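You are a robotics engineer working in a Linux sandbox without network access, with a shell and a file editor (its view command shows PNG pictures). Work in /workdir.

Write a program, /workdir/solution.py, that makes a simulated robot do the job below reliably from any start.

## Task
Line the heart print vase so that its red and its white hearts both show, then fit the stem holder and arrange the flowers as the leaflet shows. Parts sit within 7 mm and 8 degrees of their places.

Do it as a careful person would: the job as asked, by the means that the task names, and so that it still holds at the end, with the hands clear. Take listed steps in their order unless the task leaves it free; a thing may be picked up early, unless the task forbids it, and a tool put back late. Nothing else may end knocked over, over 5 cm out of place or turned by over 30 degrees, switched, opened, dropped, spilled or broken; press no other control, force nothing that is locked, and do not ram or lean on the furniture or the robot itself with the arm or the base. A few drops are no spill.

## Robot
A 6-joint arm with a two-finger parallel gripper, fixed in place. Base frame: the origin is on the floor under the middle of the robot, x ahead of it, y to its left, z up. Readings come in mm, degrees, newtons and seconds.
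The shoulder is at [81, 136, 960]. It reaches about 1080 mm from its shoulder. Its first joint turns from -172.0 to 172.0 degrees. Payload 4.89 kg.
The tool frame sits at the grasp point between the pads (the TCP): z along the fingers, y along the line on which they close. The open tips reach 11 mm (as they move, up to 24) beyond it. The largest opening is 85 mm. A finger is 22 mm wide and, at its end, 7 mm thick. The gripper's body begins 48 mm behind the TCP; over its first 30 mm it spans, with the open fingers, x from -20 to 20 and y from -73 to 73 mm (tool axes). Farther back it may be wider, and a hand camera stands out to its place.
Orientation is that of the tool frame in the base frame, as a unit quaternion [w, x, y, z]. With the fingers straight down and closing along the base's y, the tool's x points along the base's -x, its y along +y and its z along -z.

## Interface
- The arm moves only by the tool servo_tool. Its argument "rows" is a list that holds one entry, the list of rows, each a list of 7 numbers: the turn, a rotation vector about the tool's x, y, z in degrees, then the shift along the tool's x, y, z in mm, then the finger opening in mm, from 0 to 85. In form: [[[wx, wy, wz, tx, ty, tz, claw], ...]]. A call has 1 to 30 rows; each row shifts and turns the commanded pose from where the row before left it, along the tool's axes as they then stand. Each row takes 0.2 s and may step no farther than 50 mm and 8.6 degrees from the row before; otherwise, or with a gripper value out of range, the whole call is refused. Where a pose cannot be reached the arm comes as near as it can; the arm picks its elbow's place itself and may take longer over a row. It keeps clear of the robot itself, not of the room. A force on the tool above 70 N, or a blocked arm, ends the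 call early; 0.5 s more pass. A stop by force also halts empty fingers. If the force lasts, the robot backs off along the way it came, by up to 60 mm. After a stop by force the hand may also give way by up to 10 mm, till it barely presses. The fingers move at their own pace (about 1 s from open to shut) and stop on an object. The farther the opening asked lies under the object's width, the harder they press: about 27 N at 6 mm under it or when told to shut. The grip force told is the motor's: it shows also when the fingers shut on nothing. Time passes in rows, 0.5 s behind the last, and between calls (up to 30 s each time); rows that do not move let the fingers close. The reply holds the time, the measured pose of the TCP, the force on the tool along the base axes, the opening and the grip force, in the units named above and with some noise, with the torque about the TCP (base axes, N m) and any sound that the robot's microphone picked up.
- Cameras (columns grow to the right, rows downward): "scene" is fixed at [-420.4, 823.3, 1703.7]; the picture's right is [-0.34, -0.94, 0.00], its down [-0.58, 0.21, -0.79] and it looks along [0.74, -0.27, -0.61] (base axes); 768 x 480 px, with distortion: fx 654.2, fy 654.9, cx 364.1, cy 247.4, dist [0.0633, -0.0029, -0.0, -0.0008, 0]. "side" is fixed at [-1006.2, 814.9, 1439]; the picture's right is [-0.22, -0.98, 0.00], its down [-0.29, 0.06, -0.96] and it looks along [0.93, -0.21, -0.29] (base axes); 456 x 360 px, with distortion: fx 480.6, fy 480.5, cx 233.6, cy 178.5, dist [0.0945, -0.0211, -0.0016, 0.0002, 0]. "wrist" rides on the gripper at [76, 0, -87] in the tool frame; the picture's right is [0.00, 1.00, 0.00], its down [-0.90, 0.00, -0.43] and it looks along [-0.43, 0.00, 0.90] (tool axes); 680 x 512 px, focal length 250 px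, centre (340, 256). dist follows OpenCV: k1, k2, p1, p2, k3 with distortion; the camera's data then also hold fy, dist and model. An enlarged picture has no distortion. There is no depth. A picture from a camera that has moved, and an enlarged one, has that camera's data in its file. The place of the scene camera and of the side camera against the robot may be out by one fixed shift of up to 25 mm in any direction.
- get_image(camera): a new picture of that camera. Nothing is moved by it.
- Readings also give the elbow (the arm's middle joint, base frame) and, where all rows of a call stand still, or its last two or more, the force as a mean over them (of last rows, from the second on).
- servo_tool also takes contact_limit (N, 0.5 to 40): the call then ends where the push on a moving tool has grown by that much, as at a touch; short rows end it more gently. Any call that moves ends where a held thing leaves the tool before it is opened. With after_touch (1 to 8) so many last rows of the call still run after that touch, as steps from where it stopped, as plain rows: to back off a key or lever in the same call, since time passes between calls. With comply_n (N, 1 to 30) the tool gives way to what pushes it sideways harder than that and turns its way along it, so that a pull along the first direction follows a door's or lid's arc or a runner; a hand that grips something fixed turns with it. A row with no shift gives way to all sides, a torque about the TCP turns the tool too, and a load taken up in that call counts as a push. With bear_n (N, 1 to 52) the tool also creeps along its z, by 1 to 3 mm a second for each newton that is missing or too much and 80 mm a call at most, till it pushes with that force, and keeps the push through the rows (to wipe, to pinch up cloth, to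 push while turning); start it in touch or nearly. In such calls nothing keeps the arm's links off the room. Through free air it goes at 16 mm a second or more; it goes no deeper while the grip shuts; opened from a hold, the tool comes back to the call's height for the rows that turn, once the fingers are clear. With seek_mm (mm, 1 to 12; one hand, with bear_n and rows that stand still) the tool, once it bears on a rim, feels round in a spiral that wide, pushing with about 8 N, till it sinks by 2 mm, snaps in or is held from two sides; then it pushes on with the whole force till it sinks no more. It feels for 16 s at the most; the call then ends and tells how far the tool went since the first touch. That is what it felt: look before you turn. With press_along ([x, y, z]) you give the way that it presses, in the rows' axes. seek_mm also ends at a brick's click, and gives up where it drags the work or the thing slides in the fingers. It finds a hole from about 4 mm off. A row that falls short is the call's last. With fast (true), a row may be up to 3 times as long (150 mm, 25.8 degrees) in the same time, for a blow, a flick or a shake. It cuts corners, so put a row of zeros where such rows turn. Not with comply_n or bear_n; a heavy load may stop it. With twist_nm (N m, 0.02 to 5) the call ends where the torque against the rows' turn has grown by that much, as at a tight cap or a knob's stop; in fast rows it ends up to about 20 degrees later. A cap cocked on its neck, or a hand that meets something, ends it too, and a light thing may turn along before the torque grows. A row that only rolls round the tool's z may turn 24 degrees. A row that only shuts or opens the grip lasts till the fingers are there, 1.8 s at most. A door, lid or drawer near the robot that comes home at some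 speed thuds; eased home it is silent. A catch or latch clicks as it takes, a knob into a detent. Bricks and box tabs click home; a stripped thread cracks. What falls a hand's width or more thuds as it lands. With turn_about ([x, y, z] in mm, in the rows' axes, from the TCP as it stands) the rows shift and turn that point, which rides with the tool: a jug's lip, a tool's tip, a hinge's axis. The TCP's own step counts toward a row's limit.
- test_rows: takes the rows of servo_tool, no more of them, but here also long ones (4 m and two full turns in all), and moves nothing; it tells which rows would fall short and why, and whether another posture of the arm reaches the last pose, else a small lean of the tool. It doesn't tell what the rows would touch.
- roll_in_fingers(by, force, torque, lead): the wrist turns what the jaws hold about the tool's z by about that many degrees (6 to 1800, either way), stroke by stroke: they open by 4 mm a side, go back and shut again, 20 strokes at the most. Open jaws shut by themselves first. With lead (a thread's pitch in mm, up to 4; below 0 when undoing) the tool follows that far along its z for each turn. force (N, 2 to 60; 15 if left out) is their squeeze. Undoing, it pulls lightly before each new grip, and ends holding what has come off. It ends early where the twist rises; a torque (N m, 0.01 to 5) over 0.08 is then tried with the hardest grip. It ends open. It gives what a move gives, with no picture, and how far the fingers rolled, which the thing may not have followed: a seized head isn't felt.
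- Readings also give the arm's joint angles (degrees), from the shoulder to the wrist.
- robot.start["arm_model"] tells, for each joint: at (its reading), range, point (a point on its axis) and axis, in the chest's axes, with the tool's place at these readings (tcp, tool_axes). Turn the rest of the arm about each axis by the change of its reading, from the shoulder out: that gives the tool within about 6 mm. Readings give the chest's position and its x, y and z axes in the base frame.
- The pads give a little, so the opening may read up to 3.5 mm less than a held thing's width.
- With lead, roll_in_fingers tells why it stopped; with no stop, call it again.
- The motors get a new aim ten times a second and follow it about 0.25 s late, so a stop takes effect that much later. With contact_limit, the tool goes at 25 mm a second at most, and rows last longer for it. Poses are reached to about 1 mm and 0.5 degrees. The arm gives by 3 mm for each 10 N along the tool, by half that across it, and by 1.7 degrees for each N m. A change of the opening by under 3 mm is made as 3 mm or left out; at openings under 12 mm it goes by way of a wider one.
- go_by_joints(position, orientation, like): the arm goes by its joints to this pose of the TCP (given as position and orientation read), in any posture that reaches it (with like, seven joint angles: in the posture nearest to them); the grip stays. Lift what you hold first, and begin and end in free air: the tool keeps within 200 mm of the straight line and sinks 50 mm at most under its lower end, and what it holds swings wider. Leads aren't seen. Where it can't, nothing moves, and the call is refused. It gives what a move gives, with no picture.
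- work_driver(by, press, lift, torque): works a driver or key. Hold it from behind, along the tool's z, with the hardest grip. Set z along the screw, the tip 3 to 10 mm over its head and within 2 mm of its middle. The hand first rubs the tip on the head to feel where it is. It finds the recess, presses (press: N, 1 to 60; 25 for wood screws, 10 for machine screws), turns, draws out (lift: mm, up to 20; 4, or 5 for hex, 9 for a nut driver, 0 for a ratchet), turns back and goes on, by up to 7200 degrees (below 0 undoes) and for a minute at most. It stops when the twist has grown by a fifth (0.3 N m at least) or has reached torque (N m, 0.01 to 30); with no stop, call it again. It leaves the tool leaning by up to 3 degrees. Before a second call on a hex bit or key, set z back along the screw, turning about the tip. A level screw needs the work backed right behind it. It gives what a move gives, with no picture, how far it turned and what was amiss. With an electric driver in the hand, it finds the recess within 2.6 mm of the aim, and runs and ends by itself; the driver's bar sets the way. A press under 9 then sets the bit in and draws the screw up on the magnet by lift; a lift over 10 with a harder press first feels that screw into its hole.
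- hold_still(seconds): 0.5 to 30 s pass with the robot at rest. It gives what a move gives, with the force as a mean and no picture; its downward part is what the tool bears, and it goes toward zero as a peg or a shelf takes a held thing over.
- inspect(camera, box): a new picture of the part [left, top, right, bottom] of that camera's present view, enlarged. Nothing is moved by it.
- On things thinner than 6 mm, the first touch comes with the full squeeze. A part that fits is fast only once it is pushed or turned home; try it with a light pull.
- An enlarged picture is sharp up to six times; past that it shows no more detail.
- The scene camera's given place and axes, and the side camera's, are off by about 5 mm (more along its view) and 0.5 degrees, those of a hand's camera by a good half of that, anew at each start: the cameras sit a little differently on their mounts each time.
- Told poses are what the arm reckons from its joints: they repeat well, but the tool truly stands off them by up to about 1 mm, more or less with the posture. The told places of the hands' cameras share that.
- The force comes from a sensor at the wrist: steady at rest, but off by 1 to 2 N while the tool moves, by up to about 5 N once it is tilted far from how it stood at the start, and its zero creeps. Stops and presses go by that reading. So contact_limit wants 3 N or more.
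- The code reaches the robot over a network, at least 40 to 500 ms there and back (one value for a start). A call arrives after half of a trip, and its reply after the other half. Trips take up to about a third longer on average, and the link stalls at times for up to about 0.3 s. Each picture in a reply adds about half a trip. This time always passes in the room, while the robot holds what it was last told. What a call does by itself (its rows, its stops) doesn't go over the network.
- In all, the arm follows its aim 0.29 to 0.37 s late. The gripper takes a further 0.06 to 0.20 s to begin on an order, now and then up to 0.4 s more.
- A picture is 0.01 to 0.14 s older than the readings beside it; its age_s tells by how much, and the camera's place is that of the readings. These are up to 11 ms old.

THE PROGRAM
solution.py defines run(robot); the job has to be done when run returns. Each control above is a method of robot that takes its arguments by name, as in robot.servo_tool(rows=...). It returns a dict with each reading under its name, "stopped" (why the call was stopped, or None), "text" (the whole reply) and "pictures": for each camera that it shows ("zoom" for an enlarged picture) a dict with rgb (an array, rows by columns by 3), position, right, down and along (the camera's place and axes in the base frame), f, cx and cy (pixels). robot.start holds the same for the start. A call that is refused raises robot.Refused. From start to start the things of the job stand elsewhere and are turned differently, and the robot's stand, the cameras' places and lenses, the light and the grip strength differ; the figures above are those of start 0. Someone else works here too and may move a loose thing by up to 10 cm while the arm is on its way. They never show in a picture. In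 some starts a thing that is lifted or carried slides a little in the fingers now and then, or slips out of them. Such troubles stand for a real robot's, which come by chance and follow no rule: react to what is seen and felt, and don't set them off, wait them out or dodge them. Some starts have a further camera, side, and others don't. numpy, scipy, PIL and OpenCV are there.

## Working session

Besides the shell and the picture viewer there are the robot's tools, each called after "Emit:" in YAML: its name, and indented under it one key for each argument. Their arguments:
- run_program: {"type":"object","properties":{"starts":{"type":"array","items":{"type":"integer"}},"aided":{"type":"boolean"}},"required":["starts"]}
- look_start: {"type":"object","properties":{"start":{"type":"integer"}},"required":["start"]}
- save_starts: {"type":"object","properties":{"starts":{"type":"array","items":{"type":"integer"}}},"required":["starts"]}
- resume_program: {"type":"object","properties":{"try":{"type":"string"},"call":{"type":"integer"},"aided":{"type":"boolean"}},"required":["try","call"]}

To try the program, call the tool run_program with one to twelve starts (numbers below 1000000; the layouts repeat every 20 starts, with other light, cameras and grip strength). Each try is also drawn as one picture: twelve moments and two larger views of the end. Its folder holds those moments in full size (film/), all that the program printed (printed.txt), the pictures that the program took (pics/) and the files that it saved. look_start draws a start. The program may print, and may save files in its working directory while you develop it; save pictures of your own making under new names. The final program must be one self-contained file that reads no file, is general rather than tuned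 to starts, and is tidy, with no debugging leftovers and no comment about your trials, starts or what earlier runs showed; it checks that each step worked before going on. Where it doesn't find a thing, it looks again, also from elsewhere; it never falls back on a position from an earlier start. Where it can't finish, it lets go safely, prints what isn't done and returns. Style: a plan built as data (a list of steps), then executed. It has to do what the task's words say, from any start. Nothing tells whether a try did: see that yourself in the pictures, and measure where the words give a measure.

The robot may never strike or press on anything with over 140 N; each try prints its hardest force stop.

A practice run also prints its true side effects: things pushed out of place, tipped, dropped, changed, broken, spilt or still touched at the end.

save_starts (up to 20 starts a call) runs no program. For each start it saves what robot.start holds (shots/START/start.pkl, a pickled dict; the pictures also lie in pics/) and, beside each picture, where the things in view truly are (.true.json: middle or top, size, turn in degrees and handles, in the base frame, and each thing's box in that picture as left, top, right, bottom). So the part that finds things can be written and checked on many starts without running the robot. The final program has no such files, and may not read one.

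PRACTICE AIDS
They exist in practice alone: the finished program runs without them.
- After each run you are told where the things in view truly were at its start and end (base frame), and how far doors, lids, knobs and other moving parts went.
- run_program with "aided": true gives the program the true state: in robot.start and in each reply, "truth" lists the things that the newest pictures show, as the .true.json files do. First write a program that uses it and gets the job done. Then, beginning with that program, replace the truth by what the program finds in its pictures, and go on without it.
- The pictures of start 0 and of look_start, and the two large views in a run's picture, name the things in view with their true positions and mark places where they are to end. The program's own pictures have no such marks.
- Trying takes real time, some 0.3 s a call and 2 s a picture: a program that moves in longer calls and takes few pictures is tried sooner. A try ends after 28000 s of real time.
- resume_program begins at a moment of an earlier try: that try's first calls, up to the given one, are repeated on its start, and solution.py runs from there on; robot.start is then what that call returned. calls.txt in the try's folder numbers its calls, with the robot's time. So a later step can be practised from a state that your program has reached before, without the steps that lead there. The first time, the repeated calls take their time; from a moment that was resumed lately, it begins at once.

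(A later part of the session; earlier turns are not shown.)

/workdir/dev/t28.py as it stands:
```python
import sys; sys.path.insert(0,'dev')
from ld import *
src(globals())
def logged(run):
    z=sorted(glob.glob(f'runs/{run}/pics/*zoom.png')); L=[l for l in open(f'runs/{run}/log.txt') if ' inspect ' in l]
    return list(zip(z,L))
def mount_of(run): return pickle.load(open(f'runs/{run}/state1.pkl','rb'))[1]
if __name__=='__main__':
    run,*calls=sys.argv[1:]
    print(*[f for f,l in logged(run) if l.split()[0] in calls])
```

```bash
cd /workdir && sed -n 1,380p src/f_job.py
```

```text
# ---------------------------------------------------------------- the job

@dataclass(eq=False)
class Part:
    """The vase, the liner or the holder: how to find it, and where it was last seen."""
    name: str
    edges: object
    guesses: object
    shape: np.ndarray
    heights: list       # that its origin has on whatever it may stand on, the likeliest first
    pose: tuple = None


@dataclass(eq=False)
class Stem:
    kind: Kind
    pose: tuple
    source: int         # the number of its hole in the block
    state: str = "waiting"      # or "taken", "fallen", "planted"
    neck: float = 0.0   # the neck's shift that the camera shows at a fresh grip


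@dataclass
class Hole:
    mouth: np.ndarray
    axis: np.ndarray
    depth: float

    @classmethod
    def of(cls, holder, angle):
        """The hole at an angle from the heart's long axis; None for the middle one."""
        if angle is None:
            return cls(placed(holder, KNOB_HEIGHT * UP), holder[1][:, 2], MIDDLE_DEPTH)
        lean = np.radians(HOLE_LEAN)
        return cls(placed(holder, HOLE_RING * heading(angle)),
                   holder[1] @ (np.sin(lean) * heading(angle) + np.cos(lean) * UP), HOLE_DEPTH)

    def stem_pose(self, across, height=None):
        """A stem's pose with its tip so far above the mouth, or else fully home."""
        height = -self.depth if height is None else height
        return self.mouth + height * self.axis, frame(self.axis, across)

    def rest_pose(self, across):
        """The pose of a stem that is home and leans outwards as far as the hole lets it."""
        axis = unit(self.axis + 0.11 * self.axis * [1, 1, 0])
        return self.mouth - self.depth * axis, frame(axis, across)


def grasp_pose(stem, kind, azimuth, lean):
    axes = leaning(azimuth, lean, stem[1][:, 2])
    return placed(stem, (kind.length - kind.hold) * UP) - 12 * axes[:, 2], axes


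def around(centre, radius):
    return centre + radius * np.vstack([LEVEL, -LEVEL])


def sweep(poses, by, count=4):
    """All positions and axes that the poses pass while they shift by a vector."""
    shares = np.linspace(0, 1, count)[:, None]
    return (np.concatenate([position + shares * by for position, _ in poses]),
            np.repeat([axes for _, axes in poses], count, 0))


class Job:
    def __init__(self, robot):
        self.robot, self.arm = robot, Arm(robot)
        grounds = TABLE + BOARD_HEIGHT, TABLE
        seats = SEAT, SEAT + SHOULDER_THICK
        self.vase = Part("vase", vase_edges, vase_guesses, tube_balls(VASE_RADIUS, VASE_HEIGHT),
                         [TABLE + VASE_HEIGHT])
        self.liner = Part("pink liner", liner_edges, partial(rim_guesses, radius=LINER_RADIUS),
                          tube_balls(LINER_RADIUS, LINER_HEIGHT), [z + LINER_HEIGHT for z in grounds])
        self.holder = Part("stem holder", holder_edges, holder_guesses, holder_balls(),
                           [*(z + HOLDER_DEPTH for z in grounds), *seats])
        self.spare_liners, self.stems, self.block = [], [], None
        self.held, self.in_hand, self.sure = None, None, False

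    def those(self, state):
        return [stem for stem in self.stems if stem.state == state]

    # ---- moving about

    def obstacles(self, without=None):
        things = [t for t in (self.vase, self.liner, self.holder, *self.stems)
                  if t.pose is not None and t is not without and t is not self.held]
        return np.vstack([balls_at(t.pose, self.shape(t)) for t in things]
                         + [balls_at(pose, self.liner.shape) for pose in self.spare_liners] + [NO_BALLS])

    @staticmethod
    def shape(thing):
        return stem_balls(thing.kind) if isinstance(thing, Stem) else thing.shape

    def held_pose(self):
        return compose(self.arm.pose, self.in_hand)

    def tool_for(self, pose):
        """The tool's pose that gives the held thing this pose."""
        return compose(pose, invert(self.in_hand))

    def hold(self, thing, pose):
        """Notes that the fingers hold a thing, and where it is."""
        self.held, self.in_hand = thing, compose(invert(self.arm.pose), pose)

    def load(self):
        return balls_at(self.in_hand, self.shape(self.held)) if self.held else NO_BALLS

    def travel(self, goal, opening=None):
        """Goes to a pose by a clear way; empty fingers take the given opening."""
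        opening = None if self.held else opening
        if opening is not None and abs(opening - self.arm.opening) > 1:
            if room(*sweep([self.arm.pose], 0, 1), opening, self.obstacles())[0] > 5:
                self.arm.opening = opening
        self.arm.move(*self.arm.route(goal, self.obstacles(), self.load()))
        if opening is not None and abs(opening - self.arm.gap) > 2:
            self.arm.grip(opening)

    def view(self, target, radius, side=0.0, tilt=20.0, distance=270.0):
        """Goes where the camera has a target in sight, as near to the wish as can be, and looks."""
        for more, less, farther in itertools.product((0, 10, 20, 30), (1, 0.5, 0), (0, 60)):
            pose = self.arm.viewpoint(target, bearing(target) + side * less, tilt + more,
                                      distance + farther + 70 * bool(self.held), 0.6 * bool(self.held))
            if (self.arm.spare_reach(*pose) > 12
                    and room(*sweep([pose], 0, 1), 85, self.obstacles(), self.load())[0] > 20):
                self.travel(pose, 85)
                return self.arm.look(around(target, radius))
        raise Trouble("there is no place to look from")

    def overview(self, attempt=0):
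        """Wide pictures from high above the table; each attempt looks from other places."""
        views, middle = [], TABLE_BEARING + (0, -12, 12)[attempt % 3]
        for azimuth in middle + np.array([-18, 0, 18]):
            pose = (660 - 40 * (attempt % 3)) * heading(azimuth) + (TABLE + 400) * UP, leaning(azimuth, 15)
            self.travel(pose, 85)
            views.append(self.arm.look(around(800 * heading(azimuth) + (TABLE + 60) * UP, 290)))
        return Grid(830 * heading(middle), 450, 2.0), views

    # ---- finding things

    def is_pink(self, views, pose):
        points = placed(pose, np.vstack([circle(18, z, 8) for z in (-20, -50, -80)]))
        shares = [likeness(v.sample(v.project(points)), "pink")[v.inside(v.project(points))]
                  for v in views]
        return np.append(np.concatenate(shares), 0).mean() > 0.5

    def looks_right(self, part, views, pose):
        if part is self.vase:
            return max(heart_print(v, pose[0][None])[0] for v in views) > 0.07
        return part is not self.liner or self.is_pink(views, pose)

    def spot(self, part, grid, views, heights):
        """Takes the likeliest place of a part in wide pictures as its own, if there is one."""
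        guesses = [next((guess for guess in part.guesses(grid, views, z, count=8)
                         if self.looks_right(part, views, guess)), None) for z in heights]
        guesses = [guess for guess in guesses if guess is not None]
        if len(guesses) > 1:
            guesses.sort(key=lambda guess: -fit(views, part.edges, guess, (3, 3, 0.5, 0.1, 0.1, 3))[1])
        if guesses:
            self.place(part, self.like_before(part, guesses[0]))

    def liners(self, grid, views):
        """The liners that stand on the board."""
        return [pose for pose in self.liner.guesses(grid, views, self.liner.heights[0], count=8)
                if fit(views, liner_edges, pose, (4, 4, 4, 0.1, 0.1, 0.1))[1] > 0.55]

    def like_before(self, part, pose):
        """The holder's holes repeat every 45 degrees; this keeps each hole's name."""
        if part is self.holder and part.pose is not None:
            steps = np.round(turn_of(part.pose[1] @ pose[1].T)[2] / 45)
            return pose[0], pose[1] @ turn(45 * steps * UP)
        return pose

    def place(self, part, pose):
        """Notes where a part is; the holder takes the arrangement along."""
        if part is self.holder and self.those("planted"):
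            for thing in (self.vase, self.liner, *self.those("planted")):
                thing.pose = compose(pose, compose(invert(part.pose), thing.pose))
        part.pose = pose

    def refit(self, part, views, heights=None):
        """Measures a part in close pictures, and tells whether it was there."""
        slack = (3, 3, 0.5, 0.1, 0.1, 3 if part is self.holder else 0.01)
        fits = []
        for z in heights or part.heights[:1]:
            start = np.append(part.pose[0][:2], z), part.pose[1]
            for guess in [start] + part.guesses(Grid(part.pose[0], 45, 0.8), views, z, count=1):
                pose, quality = fit(views, part.edges, self.like_before(part, guess), slack, (2, 1.2, 0.8))
                fits.append((quality - 0.05 * (z != part.heights[0]), z, pose))
        quality, z, pose = max(fits, key=lambda found: found[0])
        if quality < 0.45 or not self.looks_right(part, views, pose):
            return False
        part.heights.sort(key=lambda height: abs(height - z))
        self.place(part, pose)
        return True

    def find(self, part):
        """Measures a part from close by, and searches for it if it isn't where it was."""
        for attempt in range(4):
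            if attempt:
                self.spot(part, *self.overview(attempt - 1), part.heights)
            target = part.pose[0] - 30 * UP * (part is not self.holder)
            if self.refit(part, [self.view(target, 70 if part is self.holder else 110)], part.heights):
                return
        raise Trouble(f"the {part.name} was not found")

    def find_stems(self):
        """Measures the block of stems from two sides, and searches for it if need be."""
        known = {stem.source: stem.kind for stem in self.those("waiting")}
        yaws = bearing(self.block[1][:, 0]) + np.array(sorted(range(-45, 46), key=abs))
        for attempt in range(4):
            guess = find_block(*self.overview(attempt - 1), known, yaws)[0] if attempt else self.block
            middle = guess[0] + 110 * UP
            views = [self.view(middle, 190, side, 30, 330) for side in (-12, 33)]
            pose, kinds, scores = find_block(Grid(middle, 240, 1.5), views, known, yaws)
            if min(scores.values()) > 0.1 and np.mean(list(scores.values())) > 0.35:
                self.place_stems(pose, kinds)
                return
        raise Trouble("the stems were not found in their block")

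    def place_stems(self, block, kinds):
        self.block = block
        if not self.stems:
            self.stems = [Stem(kind, None, hole) for hole, kind in kinds.items()]
        for stem in self.those("waiting"):
            stem.pose = placed(block, BLOCK_HOLES[stem.source]), block[1]

    def survey(self):
        """Finds the kit, and the camera's mounting error from four views of the holder."""
        for attempt in range(4):
            grid, views = self.overview(attempt)
            for part in (self.vase, self.liner, self.holder):
                self.spot(part, grid, views, part.heights[:1])
            if any(part.pose is None for part in (self.vase, self.liner, self.holder)):
                continue
            self.stems = []
            self.place_stems(*find_block(grid, views)[:2])
            self.spare_liners = [pose for pose in self.liners(grid, views) if not self.is_pink(views, pose)]
            close = [self.view(self.holder.pose[0], 70, side, tilt, distance) for side, tilt, distance
                     in ((-50, 15, 290), (0, 5, 260), (45, 20, 300), (-15, 38, 270))]
            mount, pose, error = calibrate(close, self.holder.pose)
            if error < 0.3:
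                self.arm.mount, self.holder.pose = mount, pose
                self.name_holes()
                return
        raise Trouble("the kit was not found")

    def name_holes(self):
        """Lets the holder's y axis point along the board, away from the robot."""
        position, axes = self.holder.pose
        away = bearing(self.liner.pose[0] - position)
        steps = np.round(wrap(away - bearing(axes[:, 1])) / 45)
        self.holder.pose = position, axes @ turn(45 * steps * UP)

    # ---- liner and holder

    def pick(self, part, below, opening, squeeze, width):
        """Takes a part from above, with the finger tips so far below its origin."""
        def grasp(azimuth):
            axes = leaning(azimuth, 25)
            return part.pose[0] - below * UP - finger_reach(width) * axes[:, 2], axes

        def worth(azimuth):
            way = sweep([grasp(azimuth)], 50 * UP)
            return (min(room(*way, opening, obstacles).min(), self.arm.spare_reach(*way).min(), 25)
                    - 0.05 * abs(azimuth - out + 10))

        def check(allowed):
            before = part.pose[0]
            view = self.arm.look(placed(part.pose, part.shape[:, :3] * 1.3))
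            if not self.refit(part, [view]) or np.linalg.norm(part.pose[0] - before) > allowed:
                raise Trouble(f"the {part.name} is not where it was")

        out, obstacles = bearing(part.pose[0]), self.obstacles(without=part)
        azimuth = max(out + np.arange(-60, 61, 10), key=worth)
        self.travel(shifted(grasp(azimuth), 45 * UP), opening)
        check(15)
        self.arm.settle(shifted(grasp(azimuth), 45 * UP))
        if self.arm.feel(-45 * UP, 4, 5):
            raise Trouble("something is in the fingers' way")
        check(3.5)
        self.arm.settle(grasp(azimuth))
        self.arm.grip(squeeze)
        if abs(self.arm.gap - width) > 2.5:
            raise Trouble(f"the {part.name} is not between the fingers")
        if part is self.liner:
            part.pose = part.pose[0], frame(UP, self.arm.pose[1][:, 0])
        self.hold(part, part.pose)
        self.arm.shift(50 * UP, step=10)

    def see_held_part(self, beside=np.zeros((0, 3))):
        """Measures how the liner or the holder sits in the fingers, and gives the picture."""
        part = self.held
        pose = self.held_pose()
        view = self.arm.look(np.vstack([placed(pose, part.shape[:, :3] * 1.35), beside]))
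        edges = part.edges
        if part is self.liner:
            pose = pose[0], frame(pose[1][:, 2], self.arm.pose[1][:, 0])
            edges = partial(liner_edges, width=self.arm.gap)
        fits = [fit([view], edges, pose, slack, reaches) for slack, reaches in (
            ((1, 1, 1, 1, 1, 1), (1.5, 1, 0.7)), ((4, 4, 4, 5, 5, 5), (8, 6, 4, 2.5, 1.5, 1, 0.7)))]
        pose, quality = max(fits, key=lambda found: found[1])
        if quality < 0.55:
            raise Trouble(f"the {part.name} is not seen in the fingers")
        self.hold(part, pose)
        return view

    def let_go(self, opening, away):
        self.held.pose = self.held_pose()
        self.held = None
        self.arm.grip(opening)
        self.arm.shift(away, step=15)

    def over_vase(self, height, axes):
        """Brings the held part so high over the vase's rim, and measures both in one picture."""
        for _ in range(3):
            rim = self.vase.pose[0]
            self.travel(self.tool_for((rim + height * UP, axes)))
            rim, clearness = lip_centre(self.see_held_part(rim + circle(VASE_RADIUS + 12)), rim)
            if clearness > 0.17:
                self.vase.pose = rim, LEVEL
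                return rim
            self.find(self.vase)
        raise Trouble("the vase is not seen under the hand")

    def nest(self, pose, drop, sink, play, force):
        """Lowers a round foot, `drop` below the held part's origin, by `sink` into an opening.

        At `pose` the foot is level with the opening, and in its middle as far as can be
        seen. It is set down at one spot after another, the likeliest first, till it sinks.
        """
        def hits(offset):
            return np.exp(-(np.linalg.norm((spots - offset)[..., :2], axis=-1) / play) ** 4)

        spots = Grid(np.zeros(2), 6, 0.3).points.reshape(-1, 3)
        chance, spot, slid = (4 + (spots ** 2).sum(1)) ** -3, np.zeros(3), True
        for count in range(30):
            before, foot = self.in_hand, placed(self.in_hand, -drop * UP)
            if slid:
                self.arm.settle(self.tool_for(shifted(pose, spot + 5 * UP)), foot)
            self.arm.feel(-(sink + 7) * UP, force * (1 + count / 20), 2)
            self.see_held_part()
            slid = np.linalg.norm(placed(self.in_hand, -drop * UP) - foot) > play + 0.7
            if not slid:
                self.in_hand = before
            offset = placed(self.held_pose(), -drop * UP) - placed(pose, -drop * UP)
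            if offset[2] < -0.55 * sink:
                return
            if slid:
                self.arm.shift((6 - offset[2]) * UP)
                continue
            chance *= 1 - 0.8 * hits(offset)
            spot = spots[np.argmax(hits(spots[:, None]) @ chance)]
            self.arm.move(shifted(self.arm.pose, (4 - offset[2]) * UP),
                          shifted(self.arm.pose, spot + 4 * UP - offset))
        self.arm.shift(45 * UP, step=10)
        raise Trouble(f"the {self.held.name} does not go in")

    def is_lined(self):
        """Looks whether the liner stands in the vase, and measures it if so."""
        self.find(self.vase)
        seat = np.append(self.vase.pose[0][:2], TABLE + VASE_FLOOR + LINER_HEIGHT), LEVEL
        view = self.arm.look(around(seat[0] - 40 * UP, 90))
        pose, quality = fit([view.tinted("pink")], liner_outline, seat, (2, 2, 0.5, 0.3, 0.3, 0.01))
        if quality > 0.4:
            self.liner.pose = pose
        return quality > 0.4

    def is_seated(self):
        """Looks whether the holder sits flush on the vase."""
        self.find(self.holder)
        off = self.holder.pose[0] - self.vase.pose[0] - FLANGE_THICK * UP
        return np.linalg.norm(off) < 9 and abs(off[2]) < 4.5

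    def line_vase(self):
        if not self.held:
            if self.is_lined():
                return
            self.find(self.liner)
            self.pick(self.liner, 14, 85, 69, 71)
        axes = turn((bearing(self.vase.pose[0]) + 180) * UP)
```

```bash
cd /workdir && sed -n 380,740p src/f_job.py; cat dev/dbg.py; cat dev/ed.py; cat resume.sh
```

```text
        axes = turn((bearing(self.vase.pose[0]) + 180) * UP)
        rim = self.over_vase(LINER_HEIGHT + 25, axes)
        self.nest((rim + LINER_HEIGHT * UP, axes), LINER_HEIGHT, 14, 1.4, 3)
        tips = placed(self.arm.pose, finger_reach(self.arm.gap) * UP)
        self.arm.feel((rim[2] + 7 - tips[2]) * UP, 4, 5)
        self.let_go(85, 50 * UP)
        if not self.is_lined():
            raise Trouble("the liner is not seen in the vase")

    def fit_holder(self):
        off_centre = (self.liner.pose[0] - self.vase.pose[0]) * [1, 1, 0]
        if not self.held:
            if self.is_seated():
                return
            self.pick(self.holder, 12 - KNOB_HEIGHT, 45, 14, 2 * KNOB_RADIUS)
        axes = self.best_turn(self.vase.pose[0] + FLANGE_THICK * UP)
        seat = self.over_vase(FLANGE_THICK + 55, axes) + FLANGE_THICK * UP, axes
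        liner_below = VASE_HEIGHT - VASE_FLOOR - LINER_HEIGHT
        plug = HOLDER_DEPTH - FLANGE_THICK - liner_below
        self.nest(shifted(seat, off_centre / 2 + plug * UP), HOLDER_DEPTH, 11, 1.5, 4)
        for _ in range(3):
            self.nest(shifted(seat, SHOULDER_THICK * UP), FLANGE_THICK, SHOULDER_THICK, 0.8, 8)
            self.arm.feel(-8 * UP, 14, 1.5)
            self.see_held_part()
            if placed(self.arm.pose, self.in_hand[0])[2] < seat[0][2] + 3:
                break
        else:
            self.arm.shift(45 * UP, step=10)
            raise Trouble("the holder does not go home")
        self.let_go(45, 45 * UP)
        self.holder.heights.sort(key=lambda height: abs(height - SEAT))
        if not self.is_seated():
            raise Trouble("the holder is not flush with the vase")

    def best_turn(self, position):
        """The holder's axes on the vase: the heart as square to the robot as the hand's room allows."""
        best, most = None, -np.inf
        for yaw in bearing(position) - 90 + np.array([0, 10, 20, -10, 30]):
            holder = position, turn(yaw * UP)
            obstacles, least = balls_at(holder, self.holder.shape), 9.0
            for kind, angle in ARRANGEMENT:
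                hole = Hole.of(holder, angle)
                least = min(least, self.ways_in(kind, hole, holder, obstacles)[0][0])
                obstacles = np.vstack([obstacles, balls_at(hole.stem_pose(holder[1][:, 0]), stem_balls(kind))])
            if least > most + 1:
                best, most = holder[1], least
        return best

    # ---- stems

    def rank_grasps(self, kind, stem, azimuths, leans, lift, obstacles, sight):
        """Ways to hold a stem and draw it out along itself, as (leeway, azimuth, lean), best first."""
        choices = list(itertools.product(azimuths, leans))
        poses = [grasp_pose(stem, kind, azimuth, lean) for azimuth, lean in choices]
        way = sweep(poses, lift * stem[1][:, 2])
        leeway = np.minimum(room(*way, 2 * kind.head + 10, obstacles), 2 * self.arm.spare_reach(*way))
        leeway = leeway.reshape(len(choices), -1).min(1)
        if sight:
            tip = placed(stem, sight * UP)
            eyes = np.array([self.arm.eye_pose(shifted(pose, sight * stem[1][:, 2]))[0] for pose in poses])
            rays, others = unit(eyes - tip), obstacles[obstacles[:, 2] > tip[2] + 8]
            off = np.linalg.norm(np.cross(others[:, None, :3] - tip, rays), axis=-1) - others[:, 3:]
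            leeway = np.minimum(leeway, off.min(0, initial=100) + 10)
        out = bearing(stem[0])
        return sorted(((gap, *choice) for gap, choice in zip(leeway, choices)), reverse=True,
                      key=lambda c: min(c[0], 20) - 0.1 * abs(c[2] - 33) - 0.02 * abs(c[1] - out))

    def ways_in(self, kind, hole, holder, obstacles, leans=range(25, 56, 6)):
        across = holder[1][:, 0]
        azimuths = ([bearing(across) + 90] if kind is HEART
                    else bearing(hole.mouth) + np.arange(-100, 101, 10))
        return self.rank_grasps(kind, hole.stem_pose(across), azimuths, leans, hole.depth + 18, obstacles,
                                0 if kind is HEART else hole.depth + 8)

    def ways_out(self, stem, lean):
        out = bearing(stem.pose[0])
        azimuths = ([out + wrap(bearing(stem.pose[1][:, 1]) - out, 180)] if stem.kind is HEART
                    else out + np.arange(-60, 61, 10))
        return self.rank_grasps(stem.kind, stem.pose, azimuths, [lean], 50, self.obstacles(without=stem), 45)

    def see_standing(self, stem):
        """Measures a stem in the block, and tells whether it is there."""
        kind, sunk = stem.kind, BLOCK_HEIGHT - BLOCK_FLOOR
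        top = placed(stem.pose, kind.length * UP)
        if kind is HEART:
            view = self.arm.look(around(top - 20 * UP, 45))
            pose, quality = fit_heart(view, stem.pose)
            if quality > 0.7:
                stem.pose = pose
            return quality > 0.7
        foot = placed(stem.pose, sunk * UP)
        view = self.arm.look(np.vstack([around(foot, 25), around(top - 20 * UP, 20)]))
        end, head, seen = trace(view, stem.pose, kind, sunk, 7)
        found = ray_to_plane(view, end, foot, UP)
        ahead = unit((found - view.eye) * [1, 1, 0])
        found += 2.3 * ahead
        if seen < 0.7 or head_colour(view, stem.pose, kind) != kind.colour or np.linalg.norm(found - foot) > 8:
            return False
        axes = frame(head + ahead * ((found - foot) @ ahead) - found, stem.pose[1][:, 0])
        stem.pose = found - sunk * axes[:, 2], axes
        return True

    def see_neck(self, pose, kind):
        view = self.arm.look(around(placed(pose, kind.neck * UP), 28))
        return neck_shift(view, pose[0], pose[1][:, 2], kind)

    def grip_stem(self, stem, azimuth, lean):
        """Shuts the fingers, which are already about its head, on a stem; tells whether they hold it."""
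        self.arm.settle(grasp_pose(stem.pose, stem.kind, azimuth, lean))
        self.arm.grip(stem.kind.squeeze)
        if self.arm.gap > stem.kind.squeeze + 2:
            self.hold(stem, stem.pose)
            stem.neck = self.see_neck(stem.pose, stem.kind)
        return self.held is stem

    def take_stem(self, kind, angle):
        """Draws the nearest stem of a kind from the block, held as its hole calls for."""
        hole = Hole.of(self.holder.pose, angle)
        opening = 2 * kind.head + 14
        for attempt in range(4):
            if attempt or kind is HEART:
                self.find_stems()
            stem = min((s for s in self.those("waiting") if s.kind is kind),
                       key=lambda s: np.linalg.norm(s.pose[0]))
            outs = {}
            for way in self.ways_in(kind, hole, self.holder.pose, self.obstacles()):
                if way[2] not in outs:
                    outs[way[2]] = way, self.ways_out(stem, way[2])[0]
            _, (_, azimuth, lean) = max(outs.values(), key=lambda ways: min(ways[0][0], ways[1][0], 14))
            self.travel(shifted(grasp_pose(stem.pose, kind, azimuth, lean), 45 * UP), opening)
            if not self.see_standing(stem):
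                continue
            _, azimuth, lean = self.ways_out(stem, lean)[0] if kind is HEART else (_, azimuth, lean)
            self.arm.settle(shifted(grasp_pose(stem.pose, kind, azimuth, lean), 45 * UP))
            if self.arm.feel(-45 * UP, 4, 5) or not (kind is HEART or self.see_standing(stem)):
                self.arm.shift(45 * UP)
                continue
            if self.grip_stem(stem, azimuth, lean):
                stem.state = "taken"
                self.arm.shift(52 * stem.pose[1][:, 2], step=8)
                self.sure = kind is not HEART and self.see_tip(7, 4)
                return
            self.arm.grip(opening)
            self.arm.shift(45 * UP)
        raise Trouble(f"no {kind.name} could be taken")

    def tip_seen(self, view, swing):
        """The held stem's pose as a picture shows it, and the share of it that is seen."""
        kind, pose = self.held.kind, self.held_pose()
        end, head, seen = trace(view, pose, kind, 0, swing)
        end += 1.3 * frame(end - view.eye, pose[1][:, 2])[:, 0]
        tip = ray_to_sphere(view, end, head, kind.length - kind.hold)
        for _ in range(2):
            axis = unit(head - tip)
            head = head + axis * (neck_shift(view, tip, axis, kind) - self.held.neck)
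            tip = ray_to_sphere(view, end, head, kind.length - kind.hold)
        return (tip, frame(head - tip, pose[1][:, 0])), seen

    def see_tip(self, swing, allowed):
        """Measures the held stem, and tells whether it was about where it was thought to be."""
        pose = self.held_pose()
        neck = placed(pose, (self.held.kind.neck + 10) * UP)
        found, seen = self.tip_seen(self.arm.look(np.vstack([around(pose[0], 1.7 * swing), neck])), swing)
        if seen > 0.8:
            self.hold(self.held, found)
        return seen > 0.8 and np.linalg.norm(found[0] - pose[0]) < allowed

    def see_held_stem(self, axes):
        """Measures the held stem beside the vase, where nothing hides it, till two looks agree."""
        out = heading(bearing(self.holder.pose[0]))
        for ahead, side, swing in ((115, 60, 12), (115, 60, 35), (130, 35, 12), (115, 80, 12),
                                   (150, 60, 35), (150, 35, 12), (150, 10, 35), (150, 60, 12)):
            tip = self.holder.pose[0] - ahead * out + side * np.cross(UP, out) + 25 * UP
            pose = tip - axes @ self.in_hand[0], axes
            if room(*sweep([pose], 0, 1), self.arm.gap, self.obstacles(), self.load())[0] > 10:
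                self.travel(pose)
                if self.see_tip(swing, 3):
                    return
        raise Trouble(f"the {self.held.kind.name} is not seen in the fingers")

    def over_hole(self, angle, azimuth, lean, height):
        """The tool's pose that has the held stem in line with its hole."""
        hole = Hole.of(self.holder.pose, angle)
        across = self.holder.pose[1][:, 0]
        if self.held.kind is HEART:
            held = leaning(azimuth, lean) @ self.in_hand[1][:, 0]
            across = across * np.sign(across @ held)
        else:
            across = leaning(azimuth, lean, hole.axis) @ self.in_hand[1][:, 0]
        return self.tool_for(hole.stem_pose(across, height))

    def aim(self, angle, azimuth, lean):
        """Brings the held stem's tip just over its hole."""
        kind, doubted = self.held.kind, None
        for _ in range(5):
            if not self.sure:
                self.see_held_stem(leaning(azimuth, lean))
            self.sure = False
            self.travel(self.over_hole(angle, azimuth, lean, 14))
            pose = self.held_pose()
            view = self.arm.look(np.vstack([placed(self.holder.pose, circle(FLANGE_RADIUS + 4, 0, 8)),
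                                            placed(pose, [(kind.neck + 10) * UP])]))
            if not self.refit(self.holder, [view]):
                self.arm.shift(40 * pose[1][:, 2])
                self.find(self.holder)
                continue
            found, seen = self.tip_seen(view, 8) if kind is not HEART else (pose, 0)
            confirmed = doubted is not None and np.linalg.norm(doubted - self.in_hand[0]) < 2
            if seen > 0.8 and 2.5 < np.linalg.norm(found[0] - pose[0]) < 16 and not confirmed:
                doubted = self.in_hand[0]
                continue
            self.arm.settle(self.over_hole(angle, azimuth, lean, 5), self.in_hand[0])
            return
        raise Trouble(f"the {kind.name} could not be brought over its hole")

    def push_in(self, hole):
        """Lowers the held stem till it meets something, and gives its tip's depth in the hole."""
        def depth():
            return (hole.mouth - self.held_pose()[0]) @ hole.axis

        stem = self.held
        if self.arm.feel((depth() - ENGAGED) * hole.axis, 3, 2):
            return depth()
        for force in (3, 6, 9):
            self.arm.feel((depth() - hole.depth - 10) * hole.axis, force, 3)
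            slide = self.see_neck(self.held_pose(), stem.kind) - stem.neck
            self.hold(stem, shifted(self.held_pose(), slide * hole.axis))
            if not ENGAGED < depth() < hole.depth - 3:
                break
        return depth()

    def plant(self, kind, angle):
        if not self.held:
            self.take_stem(kind, angle)
        stem = self.held
        for _ in range(6):
            hole = Hole.of(self.holder.pose, angle)
            _, azimuth, lean = self.ways_in(kind, hole, self.holder.pose, self.obstacles(),
                                            [angle_between(-self.in_hand[1][:, 2], UP)])[0]
            self.aim(angle, azimuth, lean)
            hole = Hole.of(self.holder.pose, angle)
            depth = self.push_in(hole)
            if depth > ENGAGED + 1:
                break
            self.arm.shift((depth + 14) * hole.axis, step=10)
        else:
            raise Trouble(f"the {kind.name} does not go into its hole")
        self.let_go(2 * kind.head + 10, 45 * hole.axis)
        stem.pose = hole.rest_pose(self.holder.pose[1][:, 0])
        stem.state = "planted"
        self.see_planted(stem)

    def see_planted(self, stem):
        kind = stem.kind
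        view = self.arm.look(np.vstack([around(placed(stem.pose, (kind.length - 20) * UP), 30),
                                        around(placed(stem.pose, HOLE_DEPTH * UP), 20)]))
        if kind is HEART:
            return 0
        end, head, seen = trace(view, stem.pose, kind, HOLE_DEPTH, 4)
        return head_colour(view, stem.pose, kind), seen, neck_shift(view, stem.pose[0], stem.pose[1][:, 2], kind) - stem.neck

    def square_heart(self):
        """Turns the heart in its hole till it lies along the line of two opposite holes."""
        heart = next(stem for stem in self.stems if stem.kind is HEART)
        wanted = bearing(self.holder.pose[1][:, 0])
        for _ in range(4):
            azimuth = wanted + 90 + wrap(bearing(heart.pose[1][:, 0]) - wanted, 180)
            self.travel(shifted(grasp_pose(heart.pose, HEART, azimuth, 31), 45 * UP), 2 * HEART.head + 10)
            if not self.see_standing(heart):
                raise Trouble("the heart is not seen in the holder")
            error = wrap(bearing(heart.pose[1][:, 0]) - wanted, 180)
            if abs(error) < 3:
                return
            self.arm.settle(shifted(grasp_pose(heart.pose, HEART, wanted + 90 + error, 31), 45 * UP))
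            self.arm.feel(-45 * UP, 4, 5)
            if not self.grip_stem(heart, wanted + 90 + error, 31):
                raise Trouble("the heart could not be taken")
            self.arm.move(self.tool_for((heart.pose[0], heart.pose[1] @ turn(-error * UP))))
            self.let_go(2 * HEART.head + 10, 45 * UP)
        raise Trouble("the heart stays askew")

    def stand_clear(self):
        self.view(self.holder.pose[0] + 80 * UP, 140, 0, 35, 380)

    # ---- when something goes wrong

    def still_holds(self):
        if self.held is not self.liner:
            return self.arm.gap > self.arm.opening + 1.5
        try:
            self.see_held_part()
        except Trouble:
            return False
        return True

    def recover(self):
        """Finds out whether the fingers still hold their load, and backs off."""
        self.arm.grip(self.arm.opening)
        if self.held and not self.still_holds():
            if isinstance(self.held, Stem):
                self.held.state = "waiting"
            self.held = None
        if not self.held:
            self.arm.grip(self.arm.opening + 20)
        self.arm.feel(40 * UP, 6, 5)

    def put_back(self):
        """Sets a held thing down where it was taken from."""
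        if self.held:
            self.travel(self.tool_for(shifted(self.held.pose, 55 * UP)))
            self.arm.feel(-60 * UP)
            self.let_go(self.arm.gap + 20, 60 * UP)


# ---------------------------------------------------------------- the plan

# The leaflet's view from above: angles run anticlockwise from the heart's long axis.
ARRANGEMENT = [(HEART, None), (WHITE_BUD, 45), (WHITE_BUD, 225), (PINK_BUD, 135), (PINK_BUD, 315),
               (ROSE, 90), (ROSE, 0), (ROSE, 180), (ROSE, 270)]

PLAN = [("find the kit", Job.survey, ()),
        ("line the vase with the pink liner", Job.line_vase, ()),
        ("fit the stem holder", Job.fit_holder, ()),
        ("put the heart pick in the middle hole", Job.plant, ARRANGEMENT[0]),
        ("square the heart with the holes", Job.square_heart, ()),
        *((f"put a {kind.name} in the hole at {angle} degrees", Job.plant, (kind, angle))
          for kind, angle in ARRANGEMENT[1:]),
        ("take the hand clear", Job.stand_clear, ())]


def carry_out(job, name, action, arguments):
    """Tries one step up to six times, and tells whether it worked."""
    for _ in range(6):
        try:
            action(job, *arguments)
            return True
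        except (Trouble, job.robot.Refused) as trouble:
            print(f"Trying to {name}: {trouble}.")
        with contextlib.suppress(Trouble, job.robot.Refused):
            job.recover()
    return False


def run(robot):
    job = Job(robot)
    for number, step in enumerate(PLAN):
        if not carry_out(job, *step):
            with contextlib.suppress(Trouble, robot.Refused):
                job.put_back()
            print("Not done:", "; ".join(name for name, _, _ in PLAN[number:]))
            return
    print("All done.")


# ================= development wrapper (not part of the final program)
import pickle as _pk, sys as _sys, time as _time, traceback as _tb
np.set_printoptions(precision=1, suppress=True, linewidth=200)
_LOG=open('log.txt','w'); _N=[0]; _TRUTH=[None]; _ALL=[]
def _log(*a): print(*a,file=_LOG,flush=True)
def _caller():
    f=_sys._getframe(2); out=[]
    while f:
        n=f.f_code.co_name
        if not n.startswith('_') and n not in('run','<module>','send','move','shift','<listcomp>','w') and 'self' in f.f_locals: out.append(n)
        f=f.f_back
    return '<'.join(out[:3])
class _Robot:
    def __init__(s,r): s.r=r; s.start=r.start; s.Refused=r.Refused
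    def __getattr__(s,n):
        def w(**k):
            _N[0]+=1; l=getattr(s.r,n)(**k)
            if 'truth' in l and l['truth']:
                _TRUTH[0]=l['truth']; _ALL.append((_N[0],l['truth'])); _pk.dump(_ALL,open('truths.pkl','wb'))
            if 'position' in l:
                _log(f"{_N[0]:3d} {l['clock']:6.1f} {_caller():34s}",len(k['rows'][0]) if 'rows' in k else n,np.array(l['position']),'F',np.array(l['force']),'g',l['finger_gap'],l['finger_force'],(l['stopped'] or '')[:70],l.get('sound','') or '',*[x for x in l if x.startswith('out of')])
            else: _log(f"{_N[0]:3d}        {_caller():34s}",n,k.get('box',''))
            return l
        return w
def _true(name,near=None):
    ts=[t for t in (_TRUTH[0] or []) if name in t['name'] and 'centre' in t]
    if near is not None: ts=sorted(ts,key=lambda t:np.linalg.norm(np.array(t['centre'])-near))[:1]
    return [(t['centre'],t['yaw'],t['tilt'],t['foot_top_z']) for t in ts]
def _wrap(owner,name,show):
    old=owner[name] if isinstance(owner,dict) else getattr(owner,name)
    def w(*a,**k):
        t=_time.process_time(); r=old(*a,**k); t=_time.process_time()-t
        _log('       >',name,show(r,*a),f'({t:.1f}s)' if t>.5 else ''); return r
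    if isinstance(owner,dict): owner[name]=w
    else: setattr(owner,name,w)
_G=globals()
_wrap(_G,'fit',lambda r,v,m,p,*a:f'{getattr(m,"func",m).__name__} {r[0][0]} d{r[0][0]-p[0]} turn{turn_of(r[0][1]@p[1].T)} q={r[1]:.2f}')
_wrap(_G,'trace',lambda r,v,s,k,e,sw:f'{k.name} end{s[1].T@(r[0]-s[0])} head{s[1].T@(r[1]-s[0])} seen={r[2]:.2f}')
_wrap(_G,'calibrate',lambda r,*a:f'mount {r[0][0]} {turn_of(r[0][1])} holder {r[1][0]} err {r[2]:.2f}')
_wrap(_G,'find_block',lambda r,*a:f"{r[0][0]} yaw {bearing(r[0][1][:,0]):.0f} {' '.join(f'{k.name[0]}{r[2][h]:.2f}' for h,k in r[1].items())}")
_wrap(Arm,'route',lambda r,*a:' '.join(str(p[0].round()) for p in r))
_wrap(Job,'best_turn',lambda r,*a:f'yaw {bearing(r[:,0]):.0f}')
def _held(r,j,*a):
    p=compose(j.arm.pose,j.in_hand); k=getattr(j.held,'kind',None)
    mid=placed(p,k.length/2*UP) if k else p[0]
    return f'in hand {j.in_hand[0]} axis {j.in_hand[1][:,2]*57.3} | at {p[0]} mid {mid} true {_true(k.name if k else j.held.name.split()[-1],mid)}'
_wrap(_G,'neck_shift',lambda r,*a:f'{r:.1f}'); _wrap(Job,'tip_seen',lambda r,j,*a:f'{r[0][0]-placed(j.arm.pose,j.in_hand[0])}'); _wrap(_G,'heart_print',lambda r,*a:f'{r.max():.2f}'); _wrap(Job,'see_held_stem',_held); _wrap(Job,'see_held_part',_held)
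_wrap(_G,'lip_centre',lambda r,v,p:f'{r[0]} d{r[0]-p} {r[1]:.2f}'); _wrap(Job,'push_in',lambda r,*a:f'depth {r:.1f}')
_wrap(Job,'nest',lambda r,j,p,*a:f'in at {placed(j.arm.pose,j.in_hand[0])-p[0]}')
_wrap(Job,'take_stem',lambda r,j,k,a:f'{k.name} {a} lean {angle_between(-j.in_hand[1][:,2],UP):.0f}'); _wrap(Job,'see_planted',lambda r,*a:f'{r}'); _wrap(Job,'still_holds',lambda r,*a:f'{r}'); _wrap(Job,'is_lined',lambda r,*a:f'{r}'); _wrap(Job,'is_seated',lambda r,j:f'{r} {j.holder.pose[0]-j.vase.pose[0]}')
_T0=_time.time()
def _state(j):
    d={k:v for k,v in j.__dict__.items() if k not in('robot','arm')}
    def enc(v):
        if isinstance(v,Part): return ('part',v.name,{k:x for k,x in v.__dict__.items() if k not in('edges','guesses')})
        if isinstance(v,Stem): return ('stem',v.kind.name,{k:x for k,x in v.__dict__.items() if k!='kind'})
        if isinstance(v,list): return ('list',[enc(x) for x in v])
        return ('raw',v)
    return {k:enc(v) for k,v in d.items()},j.arm.mount,j.arm.opening
def _restore(j,st):
    def dec(e,old=None):
        if e[0]=='part': old.__dict__.update(e[2]); return old
        if e[0]=='stem': x=Stem({k.name:k for k in BUNCH}[e[1]],None); x.__dict__.update(e[2]); return x
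        if e[0]=='list': return [dec(x) for x in e[1]]
        return e[1]
    for k,e in st[0].items(): setattr(j,k,dec(e,getattr(j,k,None)))
    j.arm.mount,j.arm.opening=st[1:]
_RESUME=[None]
def _step(i,f):
    def w(j,*a):
        if _RESUME[0] is not None: _restore(j,_pk.loads(_RESUME[0])); _RESUME[0]=None
        if j.held is None: _pk.dump(_state(j),open(f'state{i}.pkl','wb'))
        _log(f'=== step {i} {f.__name__} {[getattr(x,"name",x) for x in a]} after call {_N[0]} wall {_time.time()-_T0:.0f}s cpu {_time.process_time():.0f}s')
        try: return f(j,*a)
        except Exception as e: _log('!!!',repr(e)); raise
    return w
PLAN=[(n,_step(i,f),a) for i,(n,f,a) in enumerate(PLAN)]
_run=run
def run(robot):
    try: _run(_Robot(robot))
    except Exception: print(_tb.format_exc()[-1500:])
import re
class Ed:
    def __init__(s,name): s.p=f'src/{name}.py'; s.s=open(s.p).read()
    def rep(s,a,b,n=1):
        assert s.s.count(a)==n,(s.s.count(a),a)
        s.s=s.s.replace(a,b); s.save()
    def meth(s,name,new):
        m=re.search(r'^    def %s\(.*?(?=^    def |^    # ---- |^    @|^\n\n# -----|^\n\n?\S|\Z)'%name,s.s,re.S|re.M)
        s.s=s.s[:m.start()]+(new.strip('\n')+'\n\n' if new else '')+s.s[m.end():]; s.save()
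    def func(s,name,new):
        m=re.search(r'^def %s\(.*?(?=^\S|\Z)'%name,s.s,re.S|re.M)
        s.s=s.s[:m.start()]+(new.strip('\n')+'\n\n\n' if new else '')+s.s[m.end():]; s.save()
    def save(s): open(s.p,'w').write(re.sub(r'\n{4,}','\n\n\n',s.s))
#!/bin/bash
# resume.sh RUN STEP : builds a dev solution that goes on from that step
cd /workdir
python3 - "$@" <<'P'
import sys,glob
d=glob.glob(f'runs/{sys.argv[1]}*')[0]; k=int(sys.argv[2])
open('dev/res.py','w').write(f"_RESUME[0]={open(f'{d}/state{k}.pkl','rb').read()!r}\nPLAN=PLAN[{k}:]\n")
print(d,[l for l in open(d+'/log.txt') if l.startswith(f'=== step {k} ')][0])
P
./build.sh dbg res
```

```bash
cd /workdir && cp -r src dev/src_039 && cat dev/t35.py; cat dev/summ.py; ls runs | tail -8; ls dev | head -100
```

```text
import sys; sys.path.insert(0,"dev")
from t28 import *
import re
np.set_printoptions(precision=1,suppress=True)
V=lambda s:np.array(re.split('[ ,]+',s.strip()),float)
def masked(v):
    o=copy.copy(v); o.rgb=v.rgb*likeness(v.rgb,'pink')[...,None]; return o
ims=[]
for s in sys.argv[1:]:
    run=f'039_start{s}'; m=mount_of(run); L=open(f'runs/{run}/log.txt').read().split('=== step 2')[0]
    P=[(f,l) for f,l in logged(run) if 'see_held_part' in l][:L.count('look<see_held_part')]
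    gap=float(re.search(r'feel<nest<line.*? g ([0-9.]+)',L).group(1)); rim=V(re.search(r'lip_centre \[(.*?)\]',L).group(1))
    out=heading(bearing(rim)); B=np.array([out,np.cross(UP,out),UP]); ih=None
    for k,(f,l) in enumerate(P):
        v=View(load(f),m,None)
        cam=frame(np.array([-0.43,0,0.9]),np.array([0,1.,0])); ax=v.told[1]@cam.T; tool=(v.told[0]-ax@[76,0,-87],ax)
        if ih is None: ih=(np.array([-5.5,0,4.]),frame(np.array([-.4226,0,-.9063]),np.array([1.,0,0])))
        pose=compose(tool,ih); pose=pose[0],frame(pose[1][:,2],tool[1][:,0]); e=partial(liner_edges,width=gap)
        a,qa=fit([masked(v)],e,pose,(4,4,4,5,5,5),(8,6,4,2.5,1.5))
        b,qb=fit([v],e,a,(1,1,1,1,1,1),(1.2,.8,.7))
        c,qc=max((fit([v],e,pose,sl,r) for sl,r in (((1, 1, 1, 1, 1, 1), (1.5, 1, 0.7)), ((4, 4, 4, 5, 5, 5), (8, 6, 4, 2.5, 1.5, 1, 0.7)))),key=lambda x:x[1])
        ih=compose(invert(tool),b); F=lambda p:B@(placed(p,-126*UP)-rim)
        print(s,k,'mask',F(a),f'{qa:.2f} fine',F(b),f'{qb:.2f} old',F(c),f'{qc:.2f} ih',ih[0],ih[1][:2,2]*57.3)
        if s=='67' and k in(1,4,8,12): ims.append(draw(v,b,e(v,b)))
sheet(ims,2)
import sys,glob,re,pickle,os,numpy as np
np.set_printoptions(precision=1,suppress=True)
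V=lambda s:np.array(re.split('[ ,]+',s.strip()),float)
for d in sorted(glob.glob(f'runs/{sys.argv[1]}*')):
    if not os.path.exists(d+'/log.txt'): continue
    L=open(d+'/log.txt').read().split('\n'); out=[]; n=0; looks=0
    for i,l in enumerate(L):
        if l.startswith('=== step'): out.append('|'+l.split()[2]); looks=0
        elif 'feel<nest' in l: n+=1
        elif '> nest' in l: v=V(re.search(r'\[(.*?)\]',l).group(1)); out.append(f'n{n}({v[0]:.1f},{v[1]:.1f})'); n=0
        elif '> lip_centre' in l: out.append('lip'+l.split()[-1] if not l.endswith('s) ') else 'lip'+l.split()[-2])
        elif '> push_in' in l: out.append('d'+l.split()[3].split('.')[0])
        elif '> tip_seen' in l:
            e=np.linalg.norm(V(re.search(r'\[(.*?)\]',l).group(1))); k=max(j for j in range(i) if 'seen=' in L[j]); free='see_tip' in L[k-1]; s=float(L[k].split('seen=')[1][:4])
            if e>2.5 or s<.8: out.append(f"{'F' if free else 'H'}{e:.0f}{'?' if s<.8 else ''}")
        elif '> find_block' in l: out.append('B')
        elif 'look<overview' in l: out.append('o')
        elif 'grip<grip_stem<sq' in l: out.append('REGRIP')
        elif l.startswith('!!!'): out.append(l)
        elif 'thud' in l: out.append('THUD')
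        elif 'left the tool' in l and 'grip<pick' not in l: out.append('LEFT')
    print(d[5:],' '.join(out))
    if os.path.exists(d+'/truths.pkl'):
        T=pickle.load(open(d+'/truths.pkl','rb')); last={}; G=[int(l.split()[0]) for l in L if 'grip<pick' in l] or [999]
        for c,t in T:
            for x in t:
                if (x['name']=='pink card liner' and c<G[0]) or (x['name']=='stem holder' and c<G[-1]) or x['name'] in('heart print vase','red card liner','white card liner') or 'block' in x['name'] or 'board' in x['name']:
                    p=np.array(x['centre']); 
                    if x['name'] in last and np.linalg.norm(p-last[x['name']])>4: print('    moved',c,x['name'],p-last[x['name']])
                    last[x['name']]=p
039_start65
039_start66
039_start67
039_start68
039_start69
039_start70
039_start71
039_start72
dbg.py
e1.py
e2.py
e3.py
e4.py
ed.py
fake.py
kin.py
ld.py
lib0.py
mont.py
plan_test.py
res.py
src_020
src_032
src_036
src_039
study.py
summ.py
t1.py
t10.py
t11.py
t12.py
t13.py
t14.py
t15.py
t16.py
t17.py
t18.py
t19.py
t2.py
t20.py
t21.py
t22.py
t23.py
t24.py
t25.py
t26.py
t27.py
t28.py
t29.py
t3.py
t30.py
t31.py
t32.py
t33.py
t34.py
t35.py
t4.py
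t5.py
t6.py
t7.py
t8.py
t9.py
x1.py
x2.py
x3.py
x4.py
x5.py
```

```bash
cd /workdir && for r in 03[2-9]; do :; done; grep -h "> push_in" runs/03[0-9]_*/log.txt | awk '{print int($4)}' | sort -n | uniq -c | tr '\n' ';'; echo; grep -h "grip<pick\|grip<grip_stem" runs/039_*/log.txt | sed 's/.* g //' | awk '{print int($1), $2}' | sort -n | awk '{a[$1]=a[$1]" "$2} END{for(k in a) print k":"substr(a[k],1,120)}' | sort -n; python3 dev/summ.py 039 | cut -c1-330
```

```text
     14 -6;     53 -5;      4 -4;      1 -2;      1 -1;      3 0;      2 3;      1 5;      1 18;      1 22;      3 24;      2 26;      1 29;      1 30;      1 31;     36 32;    134 33;    118 34;     20 35;      2 36;     18 37;     18 38;      5 39;      3 40;      1 44;      1 46;      1 47;      3 48;      2 49;      1 51;
21: 21.3 24.5 28.3 30.3 32.2 41.3 41.7 42.0 42.1 42.2 42.4 42.6
23: 12.1 12.1 12.3 13.8 14.2 14.7 14.7 15.2 15.8 16.0 16.1 16.1 18.1
24: 10.0 10.9 11.4 11.6 11.7 12.4 12.5 12.9 13.0 14.0 14.2 14.2 14.2 14.3 14.5 14.5 14.6 15.6 15.8 16.5 16.5 16.7 17.9 19.9
25: 10.3 10.3 9.9
27: 15.6
28: 13.8 14.1 14.2 15.0 16.0 16.2 16.3 16.6 16.7 16.8 17.1 17.9 18.4 18.7 18.9 18.9 19.3 19.4 19.5 19.7 20.2 22.1 22.4 22.4
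29: 11.9 12.9 13.3 13.5 14.4 16.2 16.9 17.4 17.5 17.8
30: 11.4 11.7 12.5
48: 22.6 23.0 24.1
49: 17.7 18.5 19.1 19.3 20.6 20.6 21.2 24.6 24.8 26.0
70: 3.4 4.0 5.0 5.4 5.4 5.6
71: 4.0 4.7 6.0 6.6 6.8 6.9
039_start61 |0 o o o B |1 lip0.44 n1(0.2,-1.0) |2 lip0.56 n1(-0.4,0.2) n1(0.0,-0.7) |3 B d38 |4 |5 F16 F15 d33 |6 d33 |7 d32 |8 d33 |9 H9? d46 |10 d33 |11 d33 |12 d33 |13
039_start62 |0 o o o B |1 lip0.44 n1(0.1,-0.3) |2 LEFT !!! Slipped('it slipped out of the fingers') |2 lip0.55 n1(-0.5,-0.1) n1(-0.3,0.0) |3 B F3 d-5 d-6 d-6 d-5 d-5 d-6 !!! Trouble('the heart pick does not go into its hole') |3 d-6 d-5 d-6 d-5 d-6 d-5 !!! Trouble('the heart pick does not go into its hole') |3 d-6 d-5 d-6 d-5 d-
039_start63 |0 o o o B |1 lip0.41 n5(-1.2,0.4) |2 lip0.48 n1(-0.6,-0.1) n4(0.1,0.4) |3 B F7 d37 |4 |5 d33 |6 d33 |7 d34 |8 H10 F10 d35 |9 H76 d44 |10 d33 |11 d33 |12 d33 |13
039_start64 |0 o o o B |1 lip0.35 n1(-0.2,0.4) |2 lip0.54 n1(-0.4,-0.4) n1(0.1,-0.1) |3 B d37 |4 |5 d33 |6 d33 |7 d33 |8 F5 d35 |9 H62 d51 |10 d33 |11 d34 |12 d33 |13
039_start65 |0 o o o B |1 lip0.35 n1(-0.3,0.9) |2 lip0.50 n1(0.2,-0.0) n1(-0.5,0.4) |3 B d38 |4 |5 d34 |6 d34 |7 d34 |8 d34 |9 d34 |10 H3 d34 |11 d35 |12 H7 H8 d34 |13
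039_start66 |0 o o o B |1 lip0.42 n1(0.4,-0.2) |2 lip0.49 n1(-0.6,-0.7) n1(-0.5,0.0) |3 B d-5 d-5 d-6 d-5 d-5 d-5 !!! Trouble('the heart pick does not go into its hole') |3 d-5 d-6 d-5 d-5 d-5 d-5 !!! Trouble('the heart pick does not go into its hole') |3 d-5 d-5 d-5 d-6 d-5 d-5 !!! Trouble('the heart pick does not go into its h
039_start67 |0 o o o B |1 lip0.43 !!! Trouble('the pink liner is not seen in the fingers') |1 !!! Trouble('the pink liner is not seen in the fingers') |1 o o o o o o o o o !!! Trouble('the pink liner was not found') |1 o o o o o o o o o !!! Trouble('the pink liner was not found') |1 o o o o o o o o o !!! Trouble('the pink liner 
039_start68 |0 o o o B |1 lip0.37 n2(-0.9,-1.1) |2 lip0.45 n1(-0.6,-0.5) n1(0.1,-0.1) |3 B d38 |4 |5 d33 |6 d33 |7 d33 |8 d33 |9 H1? d34 |10 d34 |11 H10 F10 d35 |12 d34 |13
039_start69 |0 o o o B |1 lip0.31 n2(0.0,-0.3) |2 lip0.42 n1(-0.5,-0.8) n1(0.1,0.2) |3 B d-0 d37 |4 |5 d33 |6 d33 |7 d34 |8 d33 |9 H9? d5 F13? F15 d34 |10 d34 |11 d34 |12 d33 |13
039_start70 |0 o o o B |1 lip0.28 n1(-0.1,0.3) |2 lip0.28 n1(-0.4,-1.0) n1(-0.3,0.6) |3 B d38 |4 REGRIP |5 H3 F3 d32 |6 d32 |7 d32 |8 d31 |9 d32 |10 H8 H7 d32 |11 d32 |12 H6 d32 |13
039_start71 |0 o o o B |1 lip0.28 n1(0.4,0.7) |2 lip0.53 n1(-0.5,-0.4) n1(0.3,-0.1) |3 B d38 |4 |5 d34 |6 d34 |7 d34 |8 d33 |9 H74 d48 |10 d34 |11 d34 |12 d34 |13
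039_start72 |0 o o o B |1 lip0.33 n1(-0.1,-0.3) |2 lip0.44 n1(-0.3,-0.8) n1(0.9,0.2) |3 B d37 |4 |5 d33 |6 d33 |7 d33 |8 d32 |9 H10? d48 |10 d33 |11 H14 H16 d33 |12 d32 |13
```

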